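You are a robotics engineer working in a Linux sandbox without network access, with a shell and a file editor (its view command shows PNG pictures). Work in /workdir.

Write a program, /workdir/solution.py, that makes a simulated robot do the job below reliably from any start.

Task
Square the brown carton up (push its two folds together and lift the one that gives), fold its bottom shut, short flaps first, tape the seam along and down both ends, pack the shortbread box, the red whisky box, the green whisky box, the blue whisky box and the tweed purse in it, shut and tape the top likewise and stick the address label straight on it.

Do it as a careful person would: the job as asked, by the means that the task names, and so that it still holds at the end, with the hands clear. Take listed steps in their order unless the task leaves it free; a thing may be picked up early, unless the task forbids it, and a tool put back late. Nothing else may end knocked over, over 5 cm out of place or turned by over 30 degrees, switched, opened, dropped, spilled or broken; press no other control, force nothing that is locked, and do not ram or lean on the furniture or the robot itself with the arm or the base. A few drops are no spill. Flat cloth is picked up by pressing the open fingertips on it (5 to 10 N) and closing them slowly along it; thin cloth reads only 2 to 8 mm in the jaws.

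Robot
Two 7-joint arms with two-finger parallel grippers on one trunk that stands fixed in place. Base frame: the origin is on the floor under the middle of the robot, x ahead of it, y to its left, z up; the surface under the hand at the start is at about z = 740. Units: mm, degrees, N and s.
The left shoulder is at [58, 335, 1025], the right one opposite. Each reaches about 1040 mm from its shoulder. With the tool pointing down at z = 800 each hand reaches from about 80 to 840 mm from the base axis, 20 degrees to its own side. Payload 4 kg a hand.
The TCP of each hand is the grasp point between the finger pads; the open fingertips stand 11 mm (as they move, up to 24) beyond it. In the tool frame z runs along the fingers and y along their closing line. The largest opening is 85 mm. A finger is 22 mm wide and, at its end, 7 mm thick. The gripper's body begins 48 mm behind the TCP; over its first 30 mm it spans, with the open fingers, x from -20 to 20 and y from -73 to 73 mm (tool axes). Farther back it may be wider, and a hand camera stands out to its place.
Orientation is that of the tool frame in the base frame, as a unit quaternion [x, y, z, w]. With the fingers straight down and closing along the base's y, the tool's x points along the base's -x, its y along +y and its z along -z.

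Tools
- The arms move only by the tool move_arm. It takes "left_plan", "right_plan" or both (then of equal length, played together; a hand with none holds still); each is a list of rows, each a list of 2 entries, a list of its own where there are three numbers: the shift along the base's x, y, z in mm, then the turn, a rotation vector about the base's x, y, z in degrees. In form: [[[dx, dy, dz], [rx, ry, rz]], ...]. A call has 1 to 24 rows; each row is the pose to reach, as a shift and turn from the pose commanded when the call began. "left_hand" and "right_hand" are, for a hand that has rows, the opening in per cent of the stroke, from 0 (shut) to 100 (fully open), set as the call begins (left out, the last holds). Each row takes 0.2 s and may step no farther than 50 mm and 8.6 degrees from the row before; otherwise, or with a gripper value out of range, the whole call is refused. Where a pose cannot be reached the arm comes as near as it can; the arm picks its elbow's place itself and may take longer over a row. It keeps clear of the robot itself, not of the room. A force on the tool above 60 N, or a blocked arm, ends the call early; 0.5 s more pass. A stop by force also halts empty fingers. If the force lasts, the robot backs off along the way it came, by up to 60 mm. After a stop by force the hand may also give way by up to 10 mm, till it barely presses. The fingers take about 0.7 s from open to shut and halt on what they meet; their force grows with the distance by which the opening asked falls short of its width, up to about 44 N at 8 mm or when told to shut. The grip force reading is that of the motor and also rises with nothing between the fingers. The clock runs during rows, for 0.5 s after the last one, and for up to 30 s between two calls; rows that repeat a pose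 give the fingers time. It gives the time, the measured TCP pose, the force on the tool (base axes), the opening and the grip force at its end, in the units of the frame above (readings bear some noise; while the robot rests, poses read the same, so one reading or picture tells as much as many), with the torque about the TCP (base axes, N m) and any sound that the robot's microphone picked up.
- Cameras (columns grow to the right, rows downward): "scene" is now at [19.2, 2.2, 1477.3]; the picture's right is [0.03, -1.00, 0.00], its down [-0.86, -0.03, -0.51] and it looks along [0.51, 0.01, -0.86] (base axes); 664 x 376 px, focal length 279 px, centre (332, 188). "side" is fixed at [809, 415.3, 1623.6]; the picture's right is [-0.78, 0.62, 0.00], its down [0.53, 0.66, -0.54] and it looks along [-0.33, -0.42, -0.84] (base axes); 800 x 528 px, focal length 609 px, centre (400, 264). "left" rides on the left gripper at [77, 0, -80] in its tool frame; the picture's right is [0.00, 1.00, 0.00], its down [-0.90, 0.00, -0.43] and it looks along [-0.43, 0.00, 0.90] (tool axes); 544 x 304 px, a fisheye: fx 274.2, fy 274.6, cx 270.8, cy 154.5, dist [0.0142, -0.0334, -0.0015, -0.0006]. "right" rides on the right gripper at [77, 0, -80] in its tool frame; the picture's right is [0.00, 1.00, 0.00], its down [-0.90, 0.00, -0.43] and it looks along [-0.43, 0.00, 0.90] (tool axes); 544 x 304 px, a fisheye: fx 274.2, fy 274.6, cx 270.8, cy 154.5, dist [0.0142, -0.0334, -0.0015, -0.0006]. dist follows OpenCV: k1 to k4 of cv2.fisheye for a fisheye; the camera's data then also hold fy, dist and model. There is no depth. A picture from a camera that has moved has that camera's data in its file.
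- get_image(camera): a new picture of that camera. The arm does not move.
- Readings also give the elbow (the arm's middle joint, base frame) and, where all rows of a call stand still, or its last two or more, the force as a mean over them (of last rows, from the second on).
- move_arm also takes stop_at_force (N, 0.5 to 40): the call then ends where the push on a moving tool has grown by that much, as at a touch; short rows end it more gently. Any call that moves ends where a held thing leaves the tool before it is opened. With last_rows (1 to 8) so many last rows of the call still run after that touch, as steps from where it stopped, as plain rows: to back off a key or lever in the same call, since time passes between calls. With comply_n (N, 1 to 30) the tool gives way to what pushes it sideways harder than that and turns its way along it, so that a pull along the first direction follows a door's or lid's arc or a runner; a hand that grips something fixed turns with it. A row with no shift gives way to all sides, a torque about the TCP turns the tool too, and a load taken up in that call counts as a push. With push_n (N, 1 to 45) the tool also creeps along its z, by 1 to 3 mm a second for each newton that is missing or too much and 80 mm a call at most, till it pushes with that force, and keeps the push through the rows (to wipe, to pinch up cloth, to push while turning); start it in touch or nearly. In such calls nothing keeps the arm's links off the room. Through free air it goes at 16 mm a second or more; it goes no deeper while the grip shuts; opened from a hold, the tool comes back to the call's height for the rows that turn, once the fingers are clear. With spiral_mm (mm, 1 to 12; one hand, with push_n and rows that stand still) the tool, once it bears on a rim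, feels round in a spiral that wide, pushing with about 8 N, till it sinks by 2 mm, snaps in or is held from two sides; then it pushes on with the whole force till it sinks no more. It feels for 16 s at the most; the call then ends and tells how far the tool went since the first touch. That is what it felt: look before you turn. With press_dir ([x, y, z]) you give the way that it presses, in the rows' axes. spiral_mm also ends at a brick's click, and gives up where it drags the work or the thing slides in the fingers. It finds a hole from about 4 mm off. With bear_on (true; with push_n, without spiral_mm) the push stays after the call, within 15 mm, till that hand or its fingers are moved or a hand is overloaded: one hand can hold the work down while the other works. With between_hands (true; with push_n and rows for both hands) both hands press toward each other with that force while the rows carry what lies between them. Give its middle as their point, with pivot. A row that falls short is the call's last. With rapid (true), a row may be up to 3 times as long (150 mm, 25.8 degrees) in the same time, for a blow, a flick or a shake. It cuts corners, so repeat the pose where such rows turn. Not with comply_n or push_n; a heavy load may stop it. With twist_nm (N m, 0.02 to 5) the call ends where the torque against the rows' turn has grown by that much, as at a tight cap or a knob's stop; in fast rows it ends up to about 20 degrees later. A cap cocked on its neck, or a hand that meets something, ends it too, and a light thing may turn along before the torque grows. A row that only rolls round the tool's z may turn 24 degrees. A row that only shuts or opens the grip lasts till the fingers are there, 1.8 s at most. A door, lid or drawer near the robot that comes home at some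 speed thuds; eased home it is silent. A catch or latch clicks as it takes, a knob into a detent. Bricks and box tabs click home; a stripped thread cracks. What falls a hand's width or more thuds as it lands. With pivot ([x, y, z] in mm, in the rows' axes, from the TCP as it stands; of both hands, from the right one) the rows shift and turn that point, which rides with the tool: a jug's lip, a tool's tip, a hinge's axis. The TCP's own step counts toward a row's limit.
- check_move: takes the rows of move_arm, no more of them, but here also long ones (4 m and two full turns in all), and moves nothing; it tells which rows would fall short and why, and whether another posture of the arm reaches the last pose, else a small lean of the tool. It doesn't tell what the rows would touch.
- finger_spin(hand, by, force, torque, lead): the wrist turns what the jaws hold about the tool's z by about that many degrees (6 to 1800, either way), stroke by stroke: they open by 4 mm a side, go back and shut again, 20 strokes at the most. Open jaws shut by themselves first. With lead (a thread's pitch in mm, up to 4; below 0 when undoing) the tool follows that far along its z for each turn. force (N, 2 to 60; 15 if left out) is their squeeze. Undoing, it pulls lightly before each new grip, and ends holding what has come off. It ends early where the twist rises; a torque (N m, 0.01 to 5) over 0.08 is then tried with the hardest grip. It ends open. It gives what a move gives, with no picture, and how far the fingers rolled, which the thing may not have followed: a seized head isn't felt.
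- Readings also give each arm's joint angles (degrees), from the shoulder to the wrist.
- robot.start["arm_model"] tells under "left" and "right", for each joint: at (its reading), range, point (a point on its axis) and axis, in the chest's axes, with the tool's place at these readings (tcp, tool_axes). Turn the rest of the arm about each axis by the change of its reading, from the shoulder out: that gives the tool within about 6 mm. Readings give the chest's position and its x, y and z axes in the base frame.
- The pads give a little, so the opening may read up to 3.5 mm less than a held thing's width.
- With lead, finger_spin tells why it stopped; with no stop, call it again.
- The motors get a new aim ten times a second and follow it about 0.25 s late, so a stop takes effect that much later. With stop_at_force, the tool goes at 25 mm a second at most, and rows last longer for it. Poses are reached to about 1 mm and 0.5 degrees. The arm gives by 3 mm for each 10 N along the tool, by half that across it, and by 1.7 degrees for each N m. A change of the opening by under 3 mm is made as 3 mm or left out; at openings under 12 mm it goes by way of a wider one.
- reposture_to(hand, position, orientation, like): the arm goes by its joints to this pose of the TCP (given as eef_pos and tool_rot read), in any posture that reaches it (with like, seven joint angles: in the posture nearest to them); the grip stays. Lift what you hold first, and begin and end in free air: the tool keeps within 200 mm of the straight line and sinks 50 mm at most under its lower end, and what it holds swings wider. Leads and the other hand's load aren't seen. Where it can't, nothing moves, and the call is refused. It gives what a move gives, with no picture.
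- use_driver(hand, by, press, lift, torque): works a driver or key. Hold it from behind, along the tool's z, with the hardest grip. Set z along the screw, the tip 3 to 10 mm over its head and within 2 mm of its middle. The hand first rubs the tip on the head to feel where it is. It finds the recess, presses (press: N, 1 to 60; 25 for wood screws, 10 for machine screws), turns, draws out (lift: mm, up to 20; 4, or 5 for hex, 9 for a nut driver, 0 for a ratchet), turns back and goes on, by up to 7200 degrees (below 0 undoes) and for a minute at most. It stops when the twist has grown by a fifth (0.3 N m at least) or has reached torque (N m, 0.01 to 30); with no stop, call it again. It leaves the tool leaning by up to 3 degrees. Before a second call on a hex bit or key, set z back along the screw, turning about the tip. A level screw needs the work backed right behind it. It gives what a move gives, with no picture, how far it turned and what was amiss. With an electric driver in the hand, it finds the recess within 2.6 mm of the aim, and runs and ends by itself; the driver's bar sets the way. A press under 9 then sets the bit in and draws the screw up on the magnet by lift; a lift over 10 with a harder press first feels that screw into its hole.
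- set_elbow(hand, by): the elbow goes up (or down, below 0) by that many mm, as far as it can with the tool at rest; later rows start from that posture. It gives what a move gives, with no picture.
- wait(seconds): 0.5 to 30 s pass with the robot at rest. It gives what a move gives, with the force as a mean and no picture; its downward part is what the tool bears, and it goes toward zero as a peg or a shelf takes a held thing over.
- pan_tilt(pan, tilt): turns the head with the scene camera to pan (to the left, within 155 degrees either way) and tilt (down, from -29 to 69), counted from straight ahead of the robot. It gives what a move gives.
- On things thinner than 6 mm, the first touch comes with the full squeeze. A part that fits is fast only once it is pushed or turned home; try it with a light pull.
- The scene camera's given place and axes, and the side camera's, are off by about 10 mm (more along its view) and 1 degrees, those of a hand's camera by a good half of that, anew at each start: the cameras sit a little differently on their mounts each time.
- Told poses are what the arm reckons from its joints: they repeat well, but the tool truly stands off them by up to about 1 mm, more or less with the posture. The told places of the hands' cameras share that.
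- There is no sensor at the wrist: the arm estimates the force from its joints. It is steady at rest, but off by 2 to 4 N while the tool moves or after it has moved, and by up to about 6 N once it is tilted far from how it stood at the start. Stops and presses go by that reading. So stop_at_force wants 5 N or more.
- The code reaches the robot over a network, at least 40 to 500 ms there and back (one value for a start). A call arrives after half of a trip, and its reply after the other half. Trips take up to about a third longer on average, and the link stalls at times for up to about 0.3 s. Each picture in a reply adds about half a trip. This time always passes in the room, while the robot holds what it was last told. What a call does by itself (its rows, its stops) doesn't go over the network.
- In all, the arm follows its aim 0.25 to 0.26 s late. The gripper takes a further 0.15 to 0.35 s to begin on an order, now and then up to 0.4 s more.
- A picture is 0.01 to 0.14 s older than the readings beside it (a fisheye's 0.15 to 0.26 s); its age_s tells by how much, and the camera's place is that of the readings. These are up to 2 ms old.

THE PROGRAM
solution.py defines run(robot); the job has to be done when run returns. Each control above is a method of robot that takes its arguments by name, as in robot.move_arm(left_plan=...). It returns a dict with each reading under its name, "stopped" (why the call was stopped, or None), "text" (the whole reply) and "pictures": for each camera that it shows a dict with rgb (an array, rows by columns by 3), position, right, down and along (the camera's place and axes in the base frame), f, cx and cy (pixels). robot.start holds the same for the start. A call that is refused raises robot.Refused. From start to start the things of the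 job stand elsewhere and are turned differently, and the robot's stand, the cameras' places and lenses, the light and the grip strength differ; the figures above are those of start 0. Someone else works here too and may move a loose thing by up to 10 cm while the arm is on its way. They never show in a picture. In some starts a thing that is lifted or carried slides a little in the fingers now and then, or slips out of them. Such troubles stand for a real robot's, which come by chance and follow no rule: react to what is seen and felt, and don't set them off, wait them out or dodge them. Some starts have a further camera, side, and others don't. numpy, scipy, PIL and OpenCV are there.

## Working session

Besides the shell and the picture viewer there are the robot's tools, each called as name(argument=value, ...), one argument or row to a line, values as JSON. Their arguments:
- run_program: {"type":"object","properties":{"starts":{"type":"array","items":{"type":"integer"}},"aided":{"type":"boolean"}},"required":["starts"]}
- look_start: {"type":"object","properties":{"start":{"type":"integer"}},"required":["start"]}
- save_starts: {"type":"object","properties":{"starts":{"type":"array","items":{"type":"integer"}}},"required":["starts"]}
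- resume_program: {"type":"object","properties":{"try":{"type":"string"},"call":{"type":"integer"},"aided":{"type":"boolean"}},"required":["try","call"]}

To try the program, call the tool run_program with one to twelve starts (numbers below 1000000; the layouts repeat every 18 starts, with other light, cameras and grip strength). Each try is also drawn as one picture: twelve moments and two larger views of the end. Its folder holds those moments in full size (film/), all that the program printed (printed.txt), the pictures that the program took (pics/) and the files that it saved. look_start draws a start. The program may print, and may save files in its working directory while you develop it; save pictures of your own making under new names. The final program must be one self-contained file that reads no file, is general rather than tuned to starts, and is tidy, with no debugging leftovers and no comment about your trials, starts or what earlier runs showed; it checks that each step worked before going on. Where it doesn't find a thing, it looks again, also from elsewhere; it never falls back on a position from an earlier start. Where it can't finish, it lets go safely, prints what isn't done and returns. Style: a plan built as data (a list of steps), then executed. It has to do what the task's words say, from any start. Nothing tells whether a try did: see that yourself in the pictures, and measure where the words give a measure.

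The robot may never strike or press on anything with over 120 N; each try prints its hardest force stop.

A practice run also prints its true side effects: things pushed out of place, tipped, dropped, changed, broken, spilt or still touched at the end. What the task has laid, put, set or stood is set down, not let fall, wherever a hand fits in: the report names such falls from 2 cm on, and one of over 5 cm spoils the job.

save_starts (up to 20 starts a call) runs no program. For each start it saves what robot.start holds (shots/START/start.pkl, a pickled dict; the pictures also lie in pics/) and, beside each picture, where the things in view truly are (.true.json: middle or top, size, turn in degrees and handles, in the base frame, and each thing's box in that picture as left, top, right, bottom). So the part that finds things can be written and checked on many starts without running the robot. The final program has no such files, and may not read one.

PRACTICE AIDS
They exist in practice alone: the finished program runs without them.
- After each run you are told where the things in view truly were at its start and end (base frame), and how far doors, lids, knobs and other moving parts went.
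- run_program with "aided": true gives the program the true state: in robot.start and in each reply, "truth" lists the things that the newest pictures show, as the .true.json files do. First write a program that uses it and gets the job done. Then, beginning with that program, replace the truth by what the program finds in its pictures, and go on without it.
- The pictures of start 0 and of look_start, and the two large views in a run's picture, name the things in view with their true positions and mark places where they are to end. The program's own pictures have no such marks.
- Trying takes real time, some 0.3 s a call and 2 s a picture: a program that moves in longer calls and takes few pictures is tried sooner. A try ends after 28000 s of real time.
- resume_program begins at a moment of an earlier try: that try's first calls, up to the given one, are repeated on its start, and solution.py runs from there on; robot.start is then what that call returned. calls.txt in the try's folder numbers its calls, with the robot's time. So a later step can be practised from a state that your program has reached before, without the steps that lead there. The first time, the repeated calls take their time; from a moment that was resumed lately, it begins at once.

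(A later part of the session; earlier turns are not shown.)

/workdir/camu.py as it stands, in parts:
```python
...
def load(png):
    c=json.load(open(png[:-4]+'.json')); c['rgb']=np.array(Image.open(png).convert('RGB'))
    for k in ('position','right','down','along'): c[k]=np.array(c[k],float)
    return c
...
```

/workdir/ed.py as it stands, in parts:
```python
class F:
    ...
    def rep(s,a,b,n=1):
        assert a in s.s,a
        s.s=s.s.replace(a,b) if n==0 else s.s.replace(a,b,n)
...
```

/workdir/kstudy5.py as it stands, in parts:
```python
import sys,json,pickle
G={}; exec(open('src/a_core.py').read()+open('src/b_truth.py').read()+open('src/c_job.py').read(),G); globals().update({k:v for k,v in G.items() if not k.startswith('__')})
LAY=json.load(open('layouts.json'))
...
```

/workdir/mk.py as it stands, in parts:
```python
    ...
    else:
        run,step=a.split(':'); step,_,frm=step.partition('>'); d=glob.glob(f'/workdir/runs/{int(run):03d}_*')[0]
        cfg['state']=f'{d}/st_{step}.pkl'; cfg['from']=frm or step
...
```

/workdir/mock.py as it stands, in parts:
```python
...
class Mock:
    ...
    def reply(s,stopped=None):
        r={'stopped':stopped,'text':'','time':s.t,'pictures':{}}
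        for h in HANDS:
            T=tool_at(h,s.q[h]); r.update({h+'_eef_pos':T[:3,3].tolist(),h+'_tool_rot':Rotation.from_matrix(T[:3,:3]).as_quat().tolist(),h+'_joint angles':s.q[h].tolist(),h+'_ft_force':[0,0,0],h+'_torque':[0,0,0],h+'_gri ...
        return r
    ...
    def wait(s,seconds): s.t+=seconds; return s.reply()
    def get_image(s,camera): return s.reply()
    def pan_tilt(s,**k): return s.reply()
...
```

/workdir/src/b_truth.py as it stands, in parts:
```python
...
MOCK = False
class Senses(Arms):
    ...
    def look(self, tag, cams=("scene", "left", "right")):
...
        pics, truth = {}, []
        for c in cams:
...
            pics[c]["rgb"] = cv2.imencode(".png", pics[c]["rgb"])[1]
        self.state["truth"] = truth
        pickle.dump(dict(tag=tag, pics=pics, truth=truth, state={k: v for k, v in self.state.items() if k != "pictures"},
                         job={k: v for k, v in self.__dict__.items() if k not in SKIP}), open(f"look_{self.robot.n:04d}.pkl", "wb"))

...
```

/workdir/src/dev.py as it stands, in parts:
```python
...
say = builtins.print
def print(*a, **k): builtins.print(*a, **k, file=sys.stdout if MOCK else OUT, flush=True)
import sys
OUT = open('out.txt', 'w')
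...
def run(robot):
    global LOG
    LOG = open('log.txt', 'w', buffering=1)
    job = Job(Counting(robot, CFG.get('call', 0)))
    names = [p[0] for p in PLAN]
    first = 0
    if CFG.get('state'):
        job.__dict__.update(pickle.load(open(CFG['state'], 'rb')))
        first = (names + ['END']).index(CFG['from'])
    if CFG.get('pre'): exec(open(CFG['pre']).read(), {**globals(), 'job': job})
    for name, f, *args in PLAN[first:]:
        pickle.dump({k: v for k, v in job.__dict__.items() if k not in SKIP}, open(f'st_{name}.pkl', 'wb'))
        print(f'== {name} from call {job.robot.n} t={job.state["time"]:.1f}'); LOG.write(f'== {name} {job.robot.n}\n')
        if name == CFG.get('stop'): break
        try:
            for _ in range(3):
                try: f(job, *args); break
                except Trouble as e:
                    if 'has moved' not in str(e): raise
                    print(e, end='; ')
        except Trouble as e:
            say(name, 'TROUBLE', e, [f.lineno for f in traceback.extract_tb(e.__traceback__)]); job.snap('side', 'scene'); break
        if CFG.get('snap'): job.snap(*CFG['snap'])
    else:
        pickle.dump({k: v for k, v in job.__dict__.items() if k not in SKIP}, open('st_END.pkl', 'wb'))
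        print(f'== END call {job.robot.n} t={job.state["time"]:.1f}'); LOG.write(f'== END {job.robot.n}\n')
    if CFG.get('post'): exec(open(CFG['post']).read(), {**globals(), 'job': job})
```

run_program(
  starts=[4,10,3,1],
  aided=true,
)

```text
start 4: the program crashed; ended at 1 s after 2 calls; force stops 0; side effects: none; picture: runs/053_start4/film.png
truly, at the start (base frame, mm): brown carton middle [480.0, 131.0, 742.0], turned 4.0 degrees; shortbread box middle [680.0, 500.0, 758.0], turned -70.0 degrees; brown carton inside top [483.0, 87.0, 818.0], turned 4.0 degrees; whisky box middle [317.0, 423.0, 758.0], turned -78.0 degrees; whisky box middle [405.0, 397.0, 758.0], turned -74.0 degrees; whisky box middle [504.0, 387.0, 758.0], turned -80.0 degrees; tweed purse middle [592.0, 363.0, 752.0], turned -105.0 degrees; address label middle [765.0, -155.0, 815.0], turned -64.0 degrees; brown carton left bottom flap middle [450.0, 44.0, 748.0], turned to 0.0 degrees (shut 90.0, open 0.0); blue connector middle [454.0, 547.0, 748.0], turned -176.0 degrees; brown carton left wall middle [445.0, 129.0, 748.0], turned to 2.0 degrees (shut 90.0, open 0.0); red connector middle [404.0, 544.0, 748.0], turned -176.0 degrees; brown carton front bottom flap middle [485.0, 43.0, 742.0], turned to 0.0 degrees (shut 90.0, open 0.0); white connector middle [354.0, 540.0, 748.0], turned -176.0 degrees; brown carton left top flap middle [439.0, 214.0, 748.0], turned to 0.0 degrees (shut 90.0, open 0.0); yellow connector middle [307.0, 537.0, 748.0], turned -176.0 degrees
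truly, at the end (base frame, mm): brown carton middle [480.0, 131.0, 742.0], turned 4.0 degrees; shortbread box middle [680.0, 500.0, 758.0], turned -70.0 degrees; brown carton inside top [483.0, 87.0, 818.0], turned 4.0 degrees; whisky box middle [317.0, 423.0, 758.0], turned -78.0 degrees; whisky box middle [405.0, 397.0, 758.0], turned -74.0 degrees; whisky box middle [504.0, 387.0, 758.0], turned -80.0 degrees; tweed purse middle [592.0, 363.0, 752.0], turned -105.0 degrees; address label middle [765.0, -155.0, 815.0], turned -64.0 degrees; brown carton left bottom flap middle [450.0, 44.0, 748.0], turned to 0.0 degrees (shut 90.0, open 0.0); blue connector middle [454.0, 547.0, 748.0], turned -176.0 degrees; brown carton left wall middle [445.0, 129.0, 748.0], turned to 2.0 degrees (shut 90.0, open 0.0); red connector middle [404.0, 544.0, 748.0], turned -176.0 degrees; brown carton front bottom flap middle [485.0, 43.0, 742.0], turned to 0.0 degrees (shut 90.0, open 0.0); white connector middle [354.0, 540.0, 748.0], turned -176.0 degrees; brown carton left top flap middle [439.0, 214.0, 748.0], turned to 0.0 degrees (shut 90.0, open 0.0); yellow connector middle [307.0, 537.0, 748.0], turned -176.0 degrees
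truly, parts that move: brown carton left bottom flap turns from 90 (shut) to 0 (open) degrees: 0 at the start, 0 to 0 on the way, 0 at the end; brown carton left wall turns from 90 (shut) to 0 (open) degrees: 2 at the start, 2 to 2 on the way, 2 at the end; brown carton front bottom flap turns from 90 (shut) to 0 (open) degrees: 0 at the start, 0 to 0 on the way, 0 at the end; brown carton left top flap turns from 90 (shut) to 0 (open) degrees: 0 at the start, 0 to 0 on the way, 0 at the end
Traceback (most recent call last):
  File "solution.py", line 1309, in run
    try: f(job, *args); break
         ~^^^^^^^^^^^^
  File "solution.py", line 482, in survey
    for h in HANDS: self.park(h)
                    ~~~~~~~~~^^^
  File "solution.py", line 436, in park
    if norm(self.tool(h)[:3, 3] - rest[:3, 3]) > 20:
            ~~~~~~~~~^^^
  File "solution.py", line 262, in tool
    return pose(self.state[hand + "_eef_pos"], Rotation.from_quat(self.state[hand + "_tool_rot"]).as_matrix())
                ~~~~~~~~~~^^^^^^^^^^^^^^^^^^^
KeyError: 'left_eef_pos'

start 10: the program crashed; ended at 2 s after 2 calls; force stops 0; side effects: none; picture: runs/053_start10/film.png
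truly, at the start (base frame, mm): brown carton middle [389.0, 147.0, 742.0], turned -91.0 degrees; shortbread box middle [490.0, 382.0, 758.0], turned 77.0 degrees; brown carton inside top [344.0, 148.0, 818.0], turned -91.0 degrees; whisky box middle [327.0, 381.0, 758.0], turned -165.0 degrees; whisky box middle [626.0, 224.0, 758.0], turned 68.0 degrees; whisky box middle [419.0, 356.0, 758.0], turned -93.0 degrees; tweed purse middle [648.0, 407.0, 752.0], turned 45.0 degrees; address label middle [631.0, -218.0, 815.0], turned -91.0 degrees; brown carton back wall middle [385.0, -3.0, 751.0], turned to 178.0 degrees (shut 90.0, open 0.0); brown carton back bottom flap middle [297.0, -1.0, 751.0], turned to 0.0 degrees (shut 90.0, open 0.0); brown carton back top flap middle [474.0, -5.0, 751.0], turned to 0.0 degrees (shut 90.0, open 0.0); blue connector middle [417.0, 496.0, 748.0], turned 179.0 degrees; red tape gun middle [410.0, -193.0, 769.0], turned -1.0 degrees; red connector middle [367.0, 497.0, 748.0], turned 179.0 degrees; white connector middle [317.0, 498.0, 748.0], turned 179.0 degrees; brown carton front bottom flap middle [300.0, 149.0, 742.0], turned to 0.0 degrees (shut 90.0, open 0.0)
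truly, at the end (base frame, mm): brown carton middle [389.0, 147.0, 742.0], turned -91.0 degrees; shortbread box middle [490.0, 382.0, 758.0], turned 77.0 degrees; brown carton inside top [344.0, 148.0, 818.0], turned -91.0 degrees; whisky box middle [327.0, 381.0, 758.0], turned -165.0 degrees; whisky box middle [626.0, 224.0, 758.0], turned 68.0 degrees; whisky box middle [419.0, 356.0, 758.0], turned -93.0 degrees; tweed purse middle [648.0, 407.0, 752.0], turned 45.0 degrees; address label middle [631.0, -218.0, 815.0], turned -91.0 degrees; brown carton back wall middle [385.0, -3.0, 751.0], turned to 178.0 degrees (shut 90.0, open 0.0); brown carton back bottom flap middle [297.0, -1.0, 751.0], turned to 0.0 degrees (shut 90.0, open 0.0); brown carton back top flap middle [474.0, -5.0, 751.0], turned to 0.0 degrees (shut 90.0, open 0.0); blue connector middle [417.0, 496.0, 748.0], turned 179.0 degrees; red tape gun middle [410.0, -193.0, 769.0], turned -1.0 degrees; red connector middle [367.0, 497.0, 748.0], turned 179.0 degrees; white connector middle [317.0, 498.0, 748.0], turned 179.0 degrees; brown carton front bottom flap middle [300.0, 149.0, 742.0], turned to 0.0 degrees (shut 90.0, open 0.0)
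truly, parts that move: brown carton back wall turns from 90 (shut) to 0 (open) degrees: 178 at the start, 178 to 178 on the way, 178 at the end; brown carton back bottom flap turns from 90 (shut) to 0 (open) degrees: 0 at the start, 0 to 0 on the way, 0 at the end; brown carton back top flap turns from 90 (shut) to 0 (open) degrees: 0 at the start, 0 to 0 on the way, 0 at the end; brown carton front bottom flap turns from 90 (shut) to 0 (open) degrees: 0 at the start, 0 to 0 on the way, 0 at the end
Traceback (most recent call last):
  File "solution.py", line 1309, in run
    try: f(job, *args); break
         ~^^^^^^^^^^^^
  File "solution.py", line 482, in survey
    for h in HANDS: self.park(h)
                    ~~~~~~~~~^^^
  File "solution.py", line 436, in park
    if norm(self.tool(h)[:3, 3] - rest[:3, 3]) > 20:
            ~~~~~~~~~^^^
  File "solution.py", line 262, in tool
    return pose(self.state[hand + "_eef_pos"], Rotation.from_quat(self.state[hand + "_tool_rot"]).as_matrix())
                ~~~~~~~~~~^^^^^^^^^^^^^^^^^^^
KeyError: 'left_eef_pos'

start 3: the program crashed; ended at 2 s after 2 calls; force stops 0; side effects: none; picture: runs/053_start3/film.png
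truly, at the start (base frame, mm): brown carton middle [564.0, -60.0, 742.0], turned -97.0 degrees; shortbread box middle [694.0, 136.0, 758.0], turned -95.0 degrees; brown carton inside top [519.0, -54.0, 818.0], turned -97.0 degrees; whisky box middle [513.0, 110.0, 758.0], turned 0.0 degrees; whisky box middle [784.0, -35.0, 758.0], turned 32.0 degrees; whisky box middle [597.0, 207.0, 758.0], turned 163.0 degrees; tweed purse middle [798.0, 201.0, 752.0], turned -124.0 degrees; address label middle [769.0, -447.0, 815.0], turned -97.0 degrees; red tape gun middle [552.0, -400.0, 769.0], turned -7.0 degrees; brown carton back wall middle [546.0, -208.0, 751.0], turned to 178.0 degrees (shut 90.0, open 0.0); brown carton back top flap middle [634.0, -219.0, 751.0], turned to 0.0 degrees (shut 90.0, open 0.0); brown carton back bottom flap middle [458.0, -198.0, 751.0], turned to 0.0 degrees (shut 90.0, open 0.0); white connector middle [527.0, 296.0, 748.0], turned 173.0 degrees; red connector middle [577.0, 290.0, 748.0], turned 173.0 degrees; yellow connector middle [479.0, 302.0, 748.0], turned 173.0 degrees; blue connector middle [626.0, 284.0, 748.0], turned 173.0 degrees
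truly, at the end (base frame, mm): brown carton middle [564.0, -60.0, 742.0], turned -97.0 degrees; shortbread box middle [694.0, 136.0, 758.0], turned -95.0 degrees; brown carton inside top [519.0, -54.0, 818.0], turned -97.0 degrees; whisky box middle [513.0, 110.0, 758.0], turned 0.0 degrees; whisky box middle [784.0, -35.0, 758.0], turned 32.0 degrees; whisky box middle [597.0, 207.0, 758.0], turned 163.0 degrees; tweed purse middle [798.0, 201.0, 752.0], turned -124.0 degrees; address label middle [769.0, -447.0, 815.0], turned -97.0 degrees; red tape gun middle [552.0, -400.0, 769.0], turned -7.0 degrees; brown carton back wall middle [546.0, -208.0, 751.0], turned to 178.0 degrees (shut 90.0, open 0.0); brown carton back top flap middle [634.0, -219.0, 751.0], turned to 0.0 degrees (shut 90.0, open 0.0); brown carton back bottom flap middle [458.0, -198.0, 751.0], turned to 0.0 degrees (shut 90.0, open 0.0); white connector middle [527.0, 296.0, 748.0], turned 173.0 degrees; red connector middle [577.0, 290.0, 748.0], turned 173.0 degrees; yellow connector middle [479.0, 302.0, 748.0], turned 173.0 degrees; blue connector middle [626.0, 284.0, 748.0], turned 173.0 degrees
truly, parts that move: brown carton back wall turns from 90 (shut) to 0 (open) degrees: 178 at the start, 178 to 178 on the way, 178 at the end; brown carton back top flap turns from 90 (shut) to 0 (open) degrees: 0 at the start, 0 to 0 on the way, 0 at the end; brown carton back bottom flap turns from 90 (shut) to 0 (open) degrees: 0 at the start, 0 to 0 on the way, 0 at the end
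Traceback (most recent call last):
  File "solution.py", line 1309, in run
    try: f(job, *args); break
         ~^^^^^^^^^^^^
  File "solution.py", line 482, in survey
    for h in HANDS: self.park(h)
                    ~~~~~~~~~^^^
  File "solution.py", line 436, in park
    if norm(self.tool(h)[:3, 3] - rest[:3, 3]) > 20:
            ~~~~~~~~~^^^
  File "solution.py", line 262, in tool
    return pose(self.state[hand + "_eef_pos"], Rotation.from_quat(self.state[hand + "_tool_rot"]).as_matrix())
                ~~~~~~~~~~^^^^^^^^^^^^^^^^^^^
KeyError: 'left_eef_pos'

start 1: the program crashed; ended at 2 s after 2 calls; force stops 0; side effects: none; picture: runs/053_start1/film.png
truly, at the start (base frame, mm): brown carton middle [442.0, 50.0, 742.0], turned -95.0 degrees; shortbread box middle [674.0, 105.0, 758.0], turned 13.0 degrees; brown carton inside top [397.0, 54.0, 818.0], turned -95.0 degrees; whisky box middle [348.0, 270.0, 758.0], turned -96.0 degrees; whisky box middle [417.0, 263.0, 758.0], turned -94.0 degrees; whisky box middle [487.0, 257.0, 758.0], turned -97.0 degrees; tweed purse middle [627.0, 5.0, 752.0], turned -96.0 degrees; address label middle [657.0, -332.0, 815.0], turned -95.0 degrees; brown carton back top flap middle [516.0, -108.0, 751.0], turned to 0.0 degrees (shut 90.0, open 0.0); brown carton back wall middle [428.0, -99.0, 751.0], turned to 178.0 degrees (shut 90.0, open 0.0); brown carton right wall middle [424.0, -134.0, 744.0], turned to 2.0 degrees (shut 90.0, open 0.0); blue connector middle [496.0, 396.0, 748.0], turned 175.0 degrees; red connector middle [446.0, 400.0, 748.0], turned 175.0 degrees; red tape gun middle [438.0, -291.0, 769.0], turned -5.0 degrees; brown carton front top flap middle [530.0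, 42.0, 742.0], turned to 0.0 degrees (shut 90.0, open 0.0); brown carton left top flap middle [529.0, 77.0, 748.0], turned to 0.0 degrees (shut 90.0, open 0.0)
truly, at the end (base frame, mm): brown carton middle [442.0, 50.0, 742.0], turned -95.0 degrees; shortbread box middle [674.0, 105.0, 758.0], turned 13.0 degrees; brown carton inside top [397.0, 54.0, 818.0], turned -95.0 degrees; whisky box middle [348.0, 270.0, 758.0], turned -96.0 degrees; whisky box middle [417.0, 263.0, 758.0], turned -94.0 degrees; whisky box middle [487.0, 257.0, 758.0], turned -97.0 degrees; tweed purse middle [627.0, 5.0, 752.0], turned -96.0 degrees; address label middle [657.0, -332.0, 815.0], turned -95.0 degrees; brown carton back top flap middle [516.0, -108.0, 751.0], turned to 0.0 degrees (shut 90.0, open 0.0); brown carton back wall middle [428.0, -99.0, 751.0], turned to 178.0 degrees (shut 90.0, open 0.0); brown carton right wall middle [424.0, -134.0, 744.0], turned to 2.0 degrees (shut 90.0, open 0.0); blue connector middle [496.0, 396.0, 748.0], turned 175.0 degrees; red connector middle [446.0, 400.0, 748.0], turned 175.0 degrees; red tape gun middle [438.0, -291.0, 769.0], turned -5.0 degrees; brown carton front top flap middle [530.0, 42.0, 742.0], turned to 0.0 degrees (shut 90.0, open 0.0); brown carton left top flap middle [529.0, 77.0, 748.0], turned to 0.0 degrees (shut 90.0, open 0.0)
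truly, parts that move: brown carton back top flap turns from 90 (shut) to 0 (open) degrees: 0 at the start, 0 to 0 on the way, 0 at the end; brown carton back wall turns from 90 (shut) to 0 (open) degrees: 178 at the start, 178 to 178 on the way, 178 at the end; brown carton right wall turns from 90 (shut) to 0 (open) degrees: 2 at the start, 2 to 2 on the way, 2 at the end; brown carton front top flap turns from 90 (shut) to 0 (open) degrees: 0 at the start, 0 to 0 on the way, 0 at the end; brown carton left top flap turns from 90 (shut) to 0 (open) degrees: 0 at the start, 0 to 0 on the way, 0 at the end
Traceback (most recent call last):
  File "solution.py", line 1309, in run
    try: f(job, *args); break
         ~^^^^^^^^^^^^
  File "solution.py", line 482, in survey
    for h in HANDS: self.park(h)
                    ~~~~~~~~~^^^
  File "solution.py", line 436, in park
    if norm(self.tool(h)[:3, 3] - rest[:3, 3]) > 20:
            ~~~~~~~~~^^^
  File "solution.py", line 262, in tool
    return pose(self.state[hand + "_eef_pos"], Rotation.from_quat(self.state[hand + "_tool_rot"]).as_matrix())
                ~~~~~~~~~~^^^^^^^^^^^^^^^^^^^
KeyError: 'left_eef_pos'
```

```bash
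cd /workdir && python - <<'E'
import pickle
d=pickle.load(open('runs/053_start4/look_0002.pkl','rb')); print(d['state'].keys(), {k:v for k,v in d['pics']['scene'].items() if k!='rgb'}, d['state']['text'][:200])
from ed import F
with F('src/b_truth.py') as f:
    f.rep('''            self.state = self.robot.get_image(camera=c)
            pics[c] = dict(self.state["pictures"][c]); truth += self.state.get("truth", [])''','''            r = self.robot.get_image(camera=c)
            pics[c] = dict(r["pictures"][c]); truth += r.get("truth", [])''')
    f.rep("        if MOCK: return\n        pics","        pics")
    f.rep("        pickle.dump(dict(tag","        MOCK or pickle.dump(dict(tag")
with F('src/dev.py') as f:
    f.rep("builtins.print(*a, **k, file=sys.stdout if MOCK else OUT, flush=True)","builtins.print(*a, **{**k, 'flush': True}, file=sys.stdout if MOCK else OUT)")
with F('mock.py') as f:
    f.rep("def get_image(s,camera): return s.reply()","def get_image(s,camera): return {'pictures':{camera:{'rgb':np.zeros((4,4,3),np.uint8)}}}")
with F('mk.py') as f:
    f.rep("d=glob.glob(f'/workdir/runs/{int(run):03d}_*')[0]","run,_,st=run.partition('.'); d=glob.glob(f'/workdir/runs/{int(run):03d}_start{st or \"*\"}')[0]")
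E
cat > lg.sh <<'E'
#!/bin/bash
# lg.sh run[.start] from_call to_call [width]
r=${1%.*}; s='*'; [[ $1 == *.* ]] && s=${1#*.}
awk -v a=$2 -v b=$3 '$1>=a && $1<=b && $1 ~ /^[0-9]+$/' runs/$(printf %03d $r)_start$s/log.txt | sed 's/ q .*//' | cut -c1-${4:-170}
E
python mk.py snap=0 goods=1 && python mock.py 4 | cut -c1-100
```

```text
dict_keys(['stopped', 'text', 'taken', 'truth']) {'position': array([2.0900e+01, 2.0000e-01, 1.4789e+03]), 'right': array([ 0.0018, -1.    ,  0.    ]), 'down': array([-0.8482, -0.0016, -0.5296]), 'along': array([ 0.5296,  0.001 , -0.8482]), 'f': 269.6, 'cx': 332.0, 'cy': 188.0, 'age_s': 0.031} taken
4 t=1128 cpu=44  survey{Jr=4@-70j4} square{roomr=0@99b1/8} upright{roomr=8@202b7/8} pack1{rooml=-8@5
```

run_program(
  starts=[4,10,3],
  aided=true,
)

```text
start 4: the program ran to its end; ended at 196 s after 129 calls; force stops 0; side effects: none; picture: runs/054_start4/film.png
truly, at the start (base frame, mm): brown carton middle [480.0, 131.0, 742.0], turned 4.0 degrees; shortbread box middle [680.0, 500.0, 758.0], turned -70.0 degrees; brown carton inside top [483.0, 87.0, 818.0], turned 4.0 degrees; whisky box middle [317.0, 423.0, 758.0], turned -78.0 degrees; whisky box middle [405.0, 397.0, 758.0], turned -74.0 degrees; whisky box middle [504.0, 387.0, 758.0], turned -80.0 degrees; tweed purse middle [592.0, 363.0, 752.0], turned -105.0 degrees; address label middle [765.0, -155.0, 815.0], turned -64.0 degrees; brown carton left bottom flap middle [450.0, 44.0, 748.0], turned to 0.0 degrees (shut 90.0, open 0.0); blue connector middle [454.0, 547.0, 748.0], turned -176.0 degrees; brown carton left wall middle [445.0, 129.0, 748.0], turned to 2.0 degrees (shut 90.0, open 0.0); red connector middle [404.0, 544.0, 748.0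], turned -176.0 degrees; brown carton front bottom flap middle [485.0, 43.0, 742.0], turned to 0.0 degrees (shut 90.0, open 0.0); white connector middle [354.0, 540.0, 748.0], turned -176.0 degrees; brown carton left top flap middle [439.0, 214.0, 748.0], turned to 0.0 degrees (shut 90.0, open 0.0); yellow connector middle [307.0, 537.0, 748.0], turned -176.0 degrees
truly, at the end (base frame, mm): brown carton middle [470.0, 151.0, 742.0], turned -33.0 degrees; shortbread box middle [680.0, 500.0, 758.0], turned -70.0 degrees; brown carton inside top [445.0, 113.0, 819.0], turned -33.0 degrees; whisky box middle [317.0, 423.0, 758.0], turned -78.0 degrees; whisky box middle [405.0, 397.0, 758.0], turned -74.0 degrees; whisky box middle [504.0, 387.0, 758.0], turned -80.0 degrees; tweed purse middle [592.0, 363.0, 752.0], turned -105.0 degrees; address label middle [765.0, -155.0, 815.0], turned -64.0 degrees; brown carton left top flap middle [486.0, 241.0, 748.0], turned to 0.4 degrees (shut 90.0, open 0.0); brown carton front top flap middle [518.0, 225.0, 742.0], turned to 0.0 degrees (shut 90.0, open 0.0); brown carton back bottom flap middle [547.0, -5.0, 751.0], turned to 0.5 degrees (shut 90.0, open 0.0); brown carton left wall middle [440.0, 170.0, 748.0], turned to 2.0 degrees (shut 90.0, open 0.0); brown carton front bottom flap middle [421.0, 76.0, 742.0], turned to 0.0 degrees (shut 90.0, open 0.0); brown carton left bottom flap middle [394.0, 98.0, 748.0], turned to 0.0 degrees (shut 90.0, open 0.0); red tape gun middle [516.0, -124.0, 769.0], turned -4.0 degrees; brown carton back wall middle [596.0, 69.0, 751.0], turned to 178.0 degrees (shut 90.0, open 0.0)
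truly, parts that move: brown carton left bottom flap turns from 90 (shut) to 0 (open) degrees: 0 at the start, 0 to 0 on the way, 0 at the end; brown carton left wall turns from 90 (shut) to 0 (open) degrees: 2 at the start, 2 to 2 on the way, 2 at the end; brown carton front bottom flap turns from 90 (shut) to 0 (open) degrees: 0 at the start, 0 to 0 on the way, 0 at the end; brown carton left top flap turns from 90 (shut) to 0 (open) degrees: 0 at the start, 0 to 0.4 on the way, 0.4 at the end; brown carton front top flap turns from 90 (shut) to 0 (open) degrees: 0 at the start, 0 to 0 on the way, 0 at the end; brown carton back top flap turns from 90 (shut) to 0 (open) degrees: 0 at the start, 0 to 0.5 on the way, 0.5 at the end; brown carton right top flap turns from 90 (shut) to 0 (open) degrees: -0 at the start, -0 to -0 on the way, -0 at the end; brown carton back wall turns from 90 (shut) to 0 (open) degrees: 178 at the start, 178 to 178 on the way, 178 at the end
square TROUBLE the flat carton does not slide [1308, 659, 655]

start 10: the program ran to its end; ended at 1231 s after 605 calls; force stops 0; side effects: none; picture: runs/054_start10/film.png
truly, at the start (base frame, mm): brown carton middle [389.0, 147.0, 742.0], turned -91.0 degrees; shortbread box middle [490.0, 382.0, 758.0], turned 77.0 degrees; brown carton inside top [344.0, 148.0, 818.0], turned -91.0 degrees; whisky box middle [327.0, 381.0, 758.0], turned -165.0 degrees; whisky box middle [626.0, 224.0, 758.0], turned 68.0 degrees; whisky box middle [419.0, 356.0, 758.0], turned -93.0 degrees; tweed purse middle [648.0, 407.0, 752.0], turned 45.0 degrees; address label middle [631.0, -218.0, 815.0], turned -91.0 degrees; brown carton back wall middle [385.0, -3.0, 751.0],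 turned to 178.0 degrees (shut 90.0, open 0.0); brown carton back bottom flap middle [297.0, -1.0, 751.0], turned to 0.0 degrees (shut 90.0, open 0.0); brown carton back top flap middle [474.0, -5.0, 751.0], turned to 0.0 degrees (shut 90.0, open 0.0); blue connector middle [417.0, 496.0, 748.0], turned 179.0 degrees; red tape gun middle [410.0, -193.0, 769.0], turned -1.0 degrees; red connector middle [367.0, 497.0, 748.0], turned 179.0 degrees; white connector middle [317.0, 498.0, 748.0], turned 179.0 degrees; brown carton front bottom flap middle [300.0, 149.0, 742.0], turned to 0.0 degrees (shut 90.0, open 0.0)
truly, at the end (base frame, mm): brown carton middle [480.0, 374.0, 792.0], turned -48.0 degrees; shortbread box middle [369.0, 381.0, 765.0], turned -136.0 degrees; brown carton inside top [422.0, 323.0, 748.0], turned -48.0 degrees; whisky box middle [412.0, 333.0, 761.0], turned 44.0 degrees; whisky box middle [448.0, 294.0, 765.0], turned 42.0 degrees; whisky box middle [399.0, 348.0, 799.0], turned 43.0 degrees; tweed purse middle [439.0, 304.0, 794.0], turned -138.0 degrees; address label middle [395.0, 300.0, 845.0], turned 42.0 degrees; brown carton left top flap middle [376.0, 377.0, 839.0], turned to 89.9 degrees (shut 90.0, open 0.0); brown carton back top flap middle [398.0, 292.0, 843.0], turned to 90.2 degrees (shut 90.0, open 0.0); brown carton front top flap middle [451.0, 349.0, 843.0], turned to 90.2 degrees (shut 90.0, open 0.0); oak stave middle [413.0, -407.0, 815.0], turned -1.0 degrees; oak stave middle [414.0, -370.0, 815.0], turned -1.0 degrees; oak stave middle [412.0, -444.0, 815.0], turned -1.0 degrees; oak stave middle [415.0, -333.0, 815.0], turned -1.0 degrees; brown carton left wall middle [350.0, 404.0, 792.0], turned to 87.5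 degrees (shut 90.0, open 0.0)
truly, parts that move: brown carton back wall turns from 90 (shut) to 0 (open) degrees: 178 at the start, 45 to 178 on the way, 92.5 at the end; brown carton back bottom flap turns from 90 (shut) to 0 (open) degrees: 0 at the start, 0 to 90.3 on the way, 90 at the end; brown carton back top flap turns from 90 (shut) to 0 (open) degrees: 0 at the start, -58.7 to 90.3 on the way, 90.2 at the end; brown carton front bottom flap turns from 90 (shut) to 0 (open) degrees: 0 at the start, -0.2 to 90.4 on the way, 90 at the end; brown carton front top flap turns from 90 (shut) to 0 (open) degrees: 0 at the start, -56.9 to 90.3 on the way, 90.2 at the end; brown carton left top flap turns from 90 (shut) to 0 (open) degrees: 0 at the start, 0 to 93.2 on the way, 89.9 at the end; brown carton left wall turns from 90 (shut) to 0 (open) degrees: 2 at the start, 2 to 96.4 on the way, 87.5 at the end; brown carton right wall turns from 90 (shut) to 0 (open) degrees: 2 at the start, 2 to 135 on the way, 87.5 at the end

start 3: the program ran to its end; ended at 143 s after 64 calls; force stops 0; side effects: parcel right is still touched; parcel back is still touched; picture: runs/054_start3/film.png
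truly, at the start (base frame, mm): brown carton middle [564.0, -60.0, 742.0], turned -97.0 degrees; shortbread box middle [694.0, 136.0, 758.0], turned -95.0 degrees; brown carton inside top [519.0, -54.0, 818.0], turned -97.0 degrees; whisky box middle [513.0, 110.0, 758.0], turned 0.0 degrees; whisky box middle [784.0, -35.0, 758.0], turned 32.0 degrees; whisky box middle [597.0, 207.0, 758.0], turned 163.0 degrees; tweed purse middle [798.0, 201.0, 752.0], turned -124.0 degrees; address label middle [769.0, -447.0, 815.0], turned -97.0 degrees; red tape gun middle [552.0, -400.0, 769.0], turned -7.0 degrees; brown carton back wall middle [546.0, -208.0, 751.0], turned to 178.0 degrees (shut 90.0, open 0.0); brown carton back top flap middle [634.0, -219.0, 751.0], turned to 0.0 degrees (shut 90.0, open 0.0); brown carton back bottom flap middle [458.0, -198.0, 751.0], turned to 0.0 degrees (shut 90.0, open 0.0); white connector middle [527.0, 296.0, 748.0], turned 173.0 degrees; red connector middle [577.0, 290.0, 748.0], turned 173.0 degrees; yellow connector middle [479.0, 302.0, 748.0], turned 173.0 degrees; blue connector middle [626.0, 284.0, 748.0], turned 173.0 degrees
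truly, at the end (base frame, mm): brown carton middle [570.0, -5.0, 742.0], turned -96.0 degrees; shortbread box middle [699.0, 159.0, 758.0], turned -98.0 degrees; whisky box middle [517.0, 143.0, 758.0], turned -5.0 degrees; whisky box middle [784.0, -35.0, 758.0], turned 32.0 degrees; whisky box middle [597.0, 207.0, 758.0], turned 163.0 degrees; tweed purse middle [798.0, 201.0, 752.0], turned -124.0 degrees; address label middle [769.0, -447.0, 815.0], turned -97.0 degrees; brown carton right wall middle [561.0, -94.0, 816.0], turned to 107.0 degrees (shut 90.0, open 0.0); brown carton back wall middle [575.0, 39.0, 889.0], turned to 73.0 degrees (shut 90.0, open 0.0); brown carton right top flap middle [645.0, -103.0, 816.0], turned to -0.0 degrees (shut 90.0, open 0.0); brown carton right bottom flap middle [476.0, -85.0, 816.0], turned to 0.0 degrees (shut 90.0, open 0.0); brown carton back top flap middle [663.0, 29.0, 889.0], turned to 0.0 degrees (shut 90.0, open 0.0); brown carton back bottom flap middle [487.0, 48.0, 889.0], turned to 0.0 degrees (shut 90.0, open 0.0); brown carton left wall middle [585.0, 128.0, 815.0], turned to 107.0 degrees (shut 90.0, open 0.0); brown carton left top flap middle [669.0, 118.0, 815.0], turned to 1.6 degrees (shut 90.0, open 0.0); brown carton front top flap middle [659.0, -14.0, 742.0], turned to 0.0 degrees (shut 90.0, open 0.0)
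truly, parts that move: brown carton back wall turns from 90 (shut) to 0 (open) degrees: 178 at the start, 73 to 178 on the way, 73 at the end; brown carton back top flap turns from 90 (shut) to 0 (open) degrees: 0 at the start, 0 to 0 on the way, 0 at the end; brown carton back bottom flap turns from 90 (shut) to 0 (open) degrees: 0 at the start, 0 to 0 on the way, 0 at the end; brown carton front bottom flap turns from 90 (shut) to 0 (open) degrees: 0 at the start, 0 to 0 on the way, 0 at the end; brown carton left bottom flap turns from 90 (shut) to 0 (open) degrees: 0 at the start, 0 to 0 on the way, 0 at the end; brown carton left wall turns from 90 (shut) to 0 (open) degrees: 2 at the start, 2 to 107 on the way, 107 at the end; brown carton front top flap turns from 90 (shut) to 0 (open) degrees: 0 at the start, 0 to 0 on the way, 0 at the end; brown carton left top flap turns from 90 (shut) to 0 (open) degrees: 0 at the start, 0 to 1.6 on the way, 1.6 at the end
square TROUBLE the right hand fell short [1308, 701, 308]
```

```bash
cd /workdir; for d in runs/054_*; do echo $d; cat $d/out.txt | grep -v "rip" | sed 's/from call//' | cut -c1-160 | tr '\n' ' '; echo; done
```

```text
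runs/054_start10
== survey  0 t=0.0 == square  39 t=95.3 66 ['stopped in row 7 (right hand): the held thing left the tool'] == bottomup  70 t=174.8 == short1  89 t=213.9 == lengthwise  107 t=276.3 place (155, 30, 5, 36) 9 [8, 20, 27, 36] == long1  146 t=357.8 == gun1  160 t=396.3 carton off 1,-11 0; gun off -1,-9 -1; == ready1  180 t=423.1 held gun [ 1.1 -3.  -1.1] == tape1  203 t=464.7 wall 121 6.1 [122.  -38.7] wall 116.0 1.5 [120.4 -39.1] wall 114.0 1.0 [119.8 -39.9] 217 ['stopped in row 2 (left hand): the held thing left the tool'] wall -123.2 4.6 [-126.8  -13.1] wall -118.6 2.3 [-124.4  -13.2] wall -116.3 -0.2 [-122.8  -13.3] [-122.6  -49.5] [-4.5 -1.3 -7.1] 22.5 229 ['heard: snap'] == back1  231 t=534.0 == check1  240 t=558.8 == onside  243 t=558.8 == upright  260 t=593.3 == spread  278 t=622.9 == pack1  294 t=662.6 317 ['stopped in row 11 (left hand): the force on the tool changed by as much as was asked'] == pack2  319 t=707.4 340 ['stopped in row 3 (left hand): the force on the tool changed by as much as was asked'] == pack3  342 t=739.8 362 ['stopped in row 11 (left hand): the force on the tool changed by as much as was asked'] == pack4  364 t=769.3 385 ['stopped in row 11 (left hand): the force on the tool changed by as much as was asked'] == pack5  387 t=807.5 408 ['stopped in row 11 (left hand): the force on the tool changed by as much as was asked'] == shut2  410 t=841.0 == place2  436 t=913.6 place (175, 65, 4, 27) 9 [8, 20, 27, 36] == gun2  454 t=956.8 == ready2  472 t=976.0 held gun [ 1.1 -2.6  0.1] == tape2  494 t=1014.2 wall 121 0.3 [126.5 -38.8] 506 ['stopped in row 2 (left hand): the held thing left the tool'] wall -116.5 3.3 [-121.   -15.1] wall -113.2 0.6 [-119.8  -15.3] [-119.7  -50.3] [-6.4 -0.6 -5.6] 22.5 517 ['heard: snap'] == back2  519 t=1079.2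 == check2  527 t=1099.6 == place3  530 t=1099.6 == label  547 t=1128.1 == stick  560 t=1147.8 == check3  591 t=1213.3 == END call 600 t=1229.6 
runs/054_start3
== survey  0 t=0.0 == square  33 t=74.4 60 ['stopped in row 6 (right hand): the held thing left the tool'] 
runs/054_start4
== survey  0 t=0.0 == square  39 t=88.3 flat off 7,-16 14; flat off 11,-22 28; flat off 13,-22 28; flat off 12,-21 27; flat off 13,-22 27; flat off 14,-21 26; flat off 15,-21 26;  
```

```bash
cd /workdir && ls && wc -l src/*.py
```

```text
camu.py
chk.py
crop.py
dev.json
ed.py
kin.py
kstudy.py
kstudy10.py
kstudy2.py
kstudy3.py
kstudy4.py
kstudy5.py
kstudy6.py
kstudy7.py
kstudy8.py
kstudy9.py
lay.py
laydraw.py
layouts.json
lg.sh
lib0.py
mk.py
mock.py
mock2.sh
mont.py
pics
post.py
pre.py
runs
shots
solution.py
src
src_v5
start0
t1.py
t2.py
t3.py
t4.py
t5.py
t6.py
t6b.py
t7.py
t8.py
tab.py
tri.py
v
  437 src/a_core.py
  123 src/b_truth.py
  644 src/c_job.py
  114 src/dev.py
 1318 total
```

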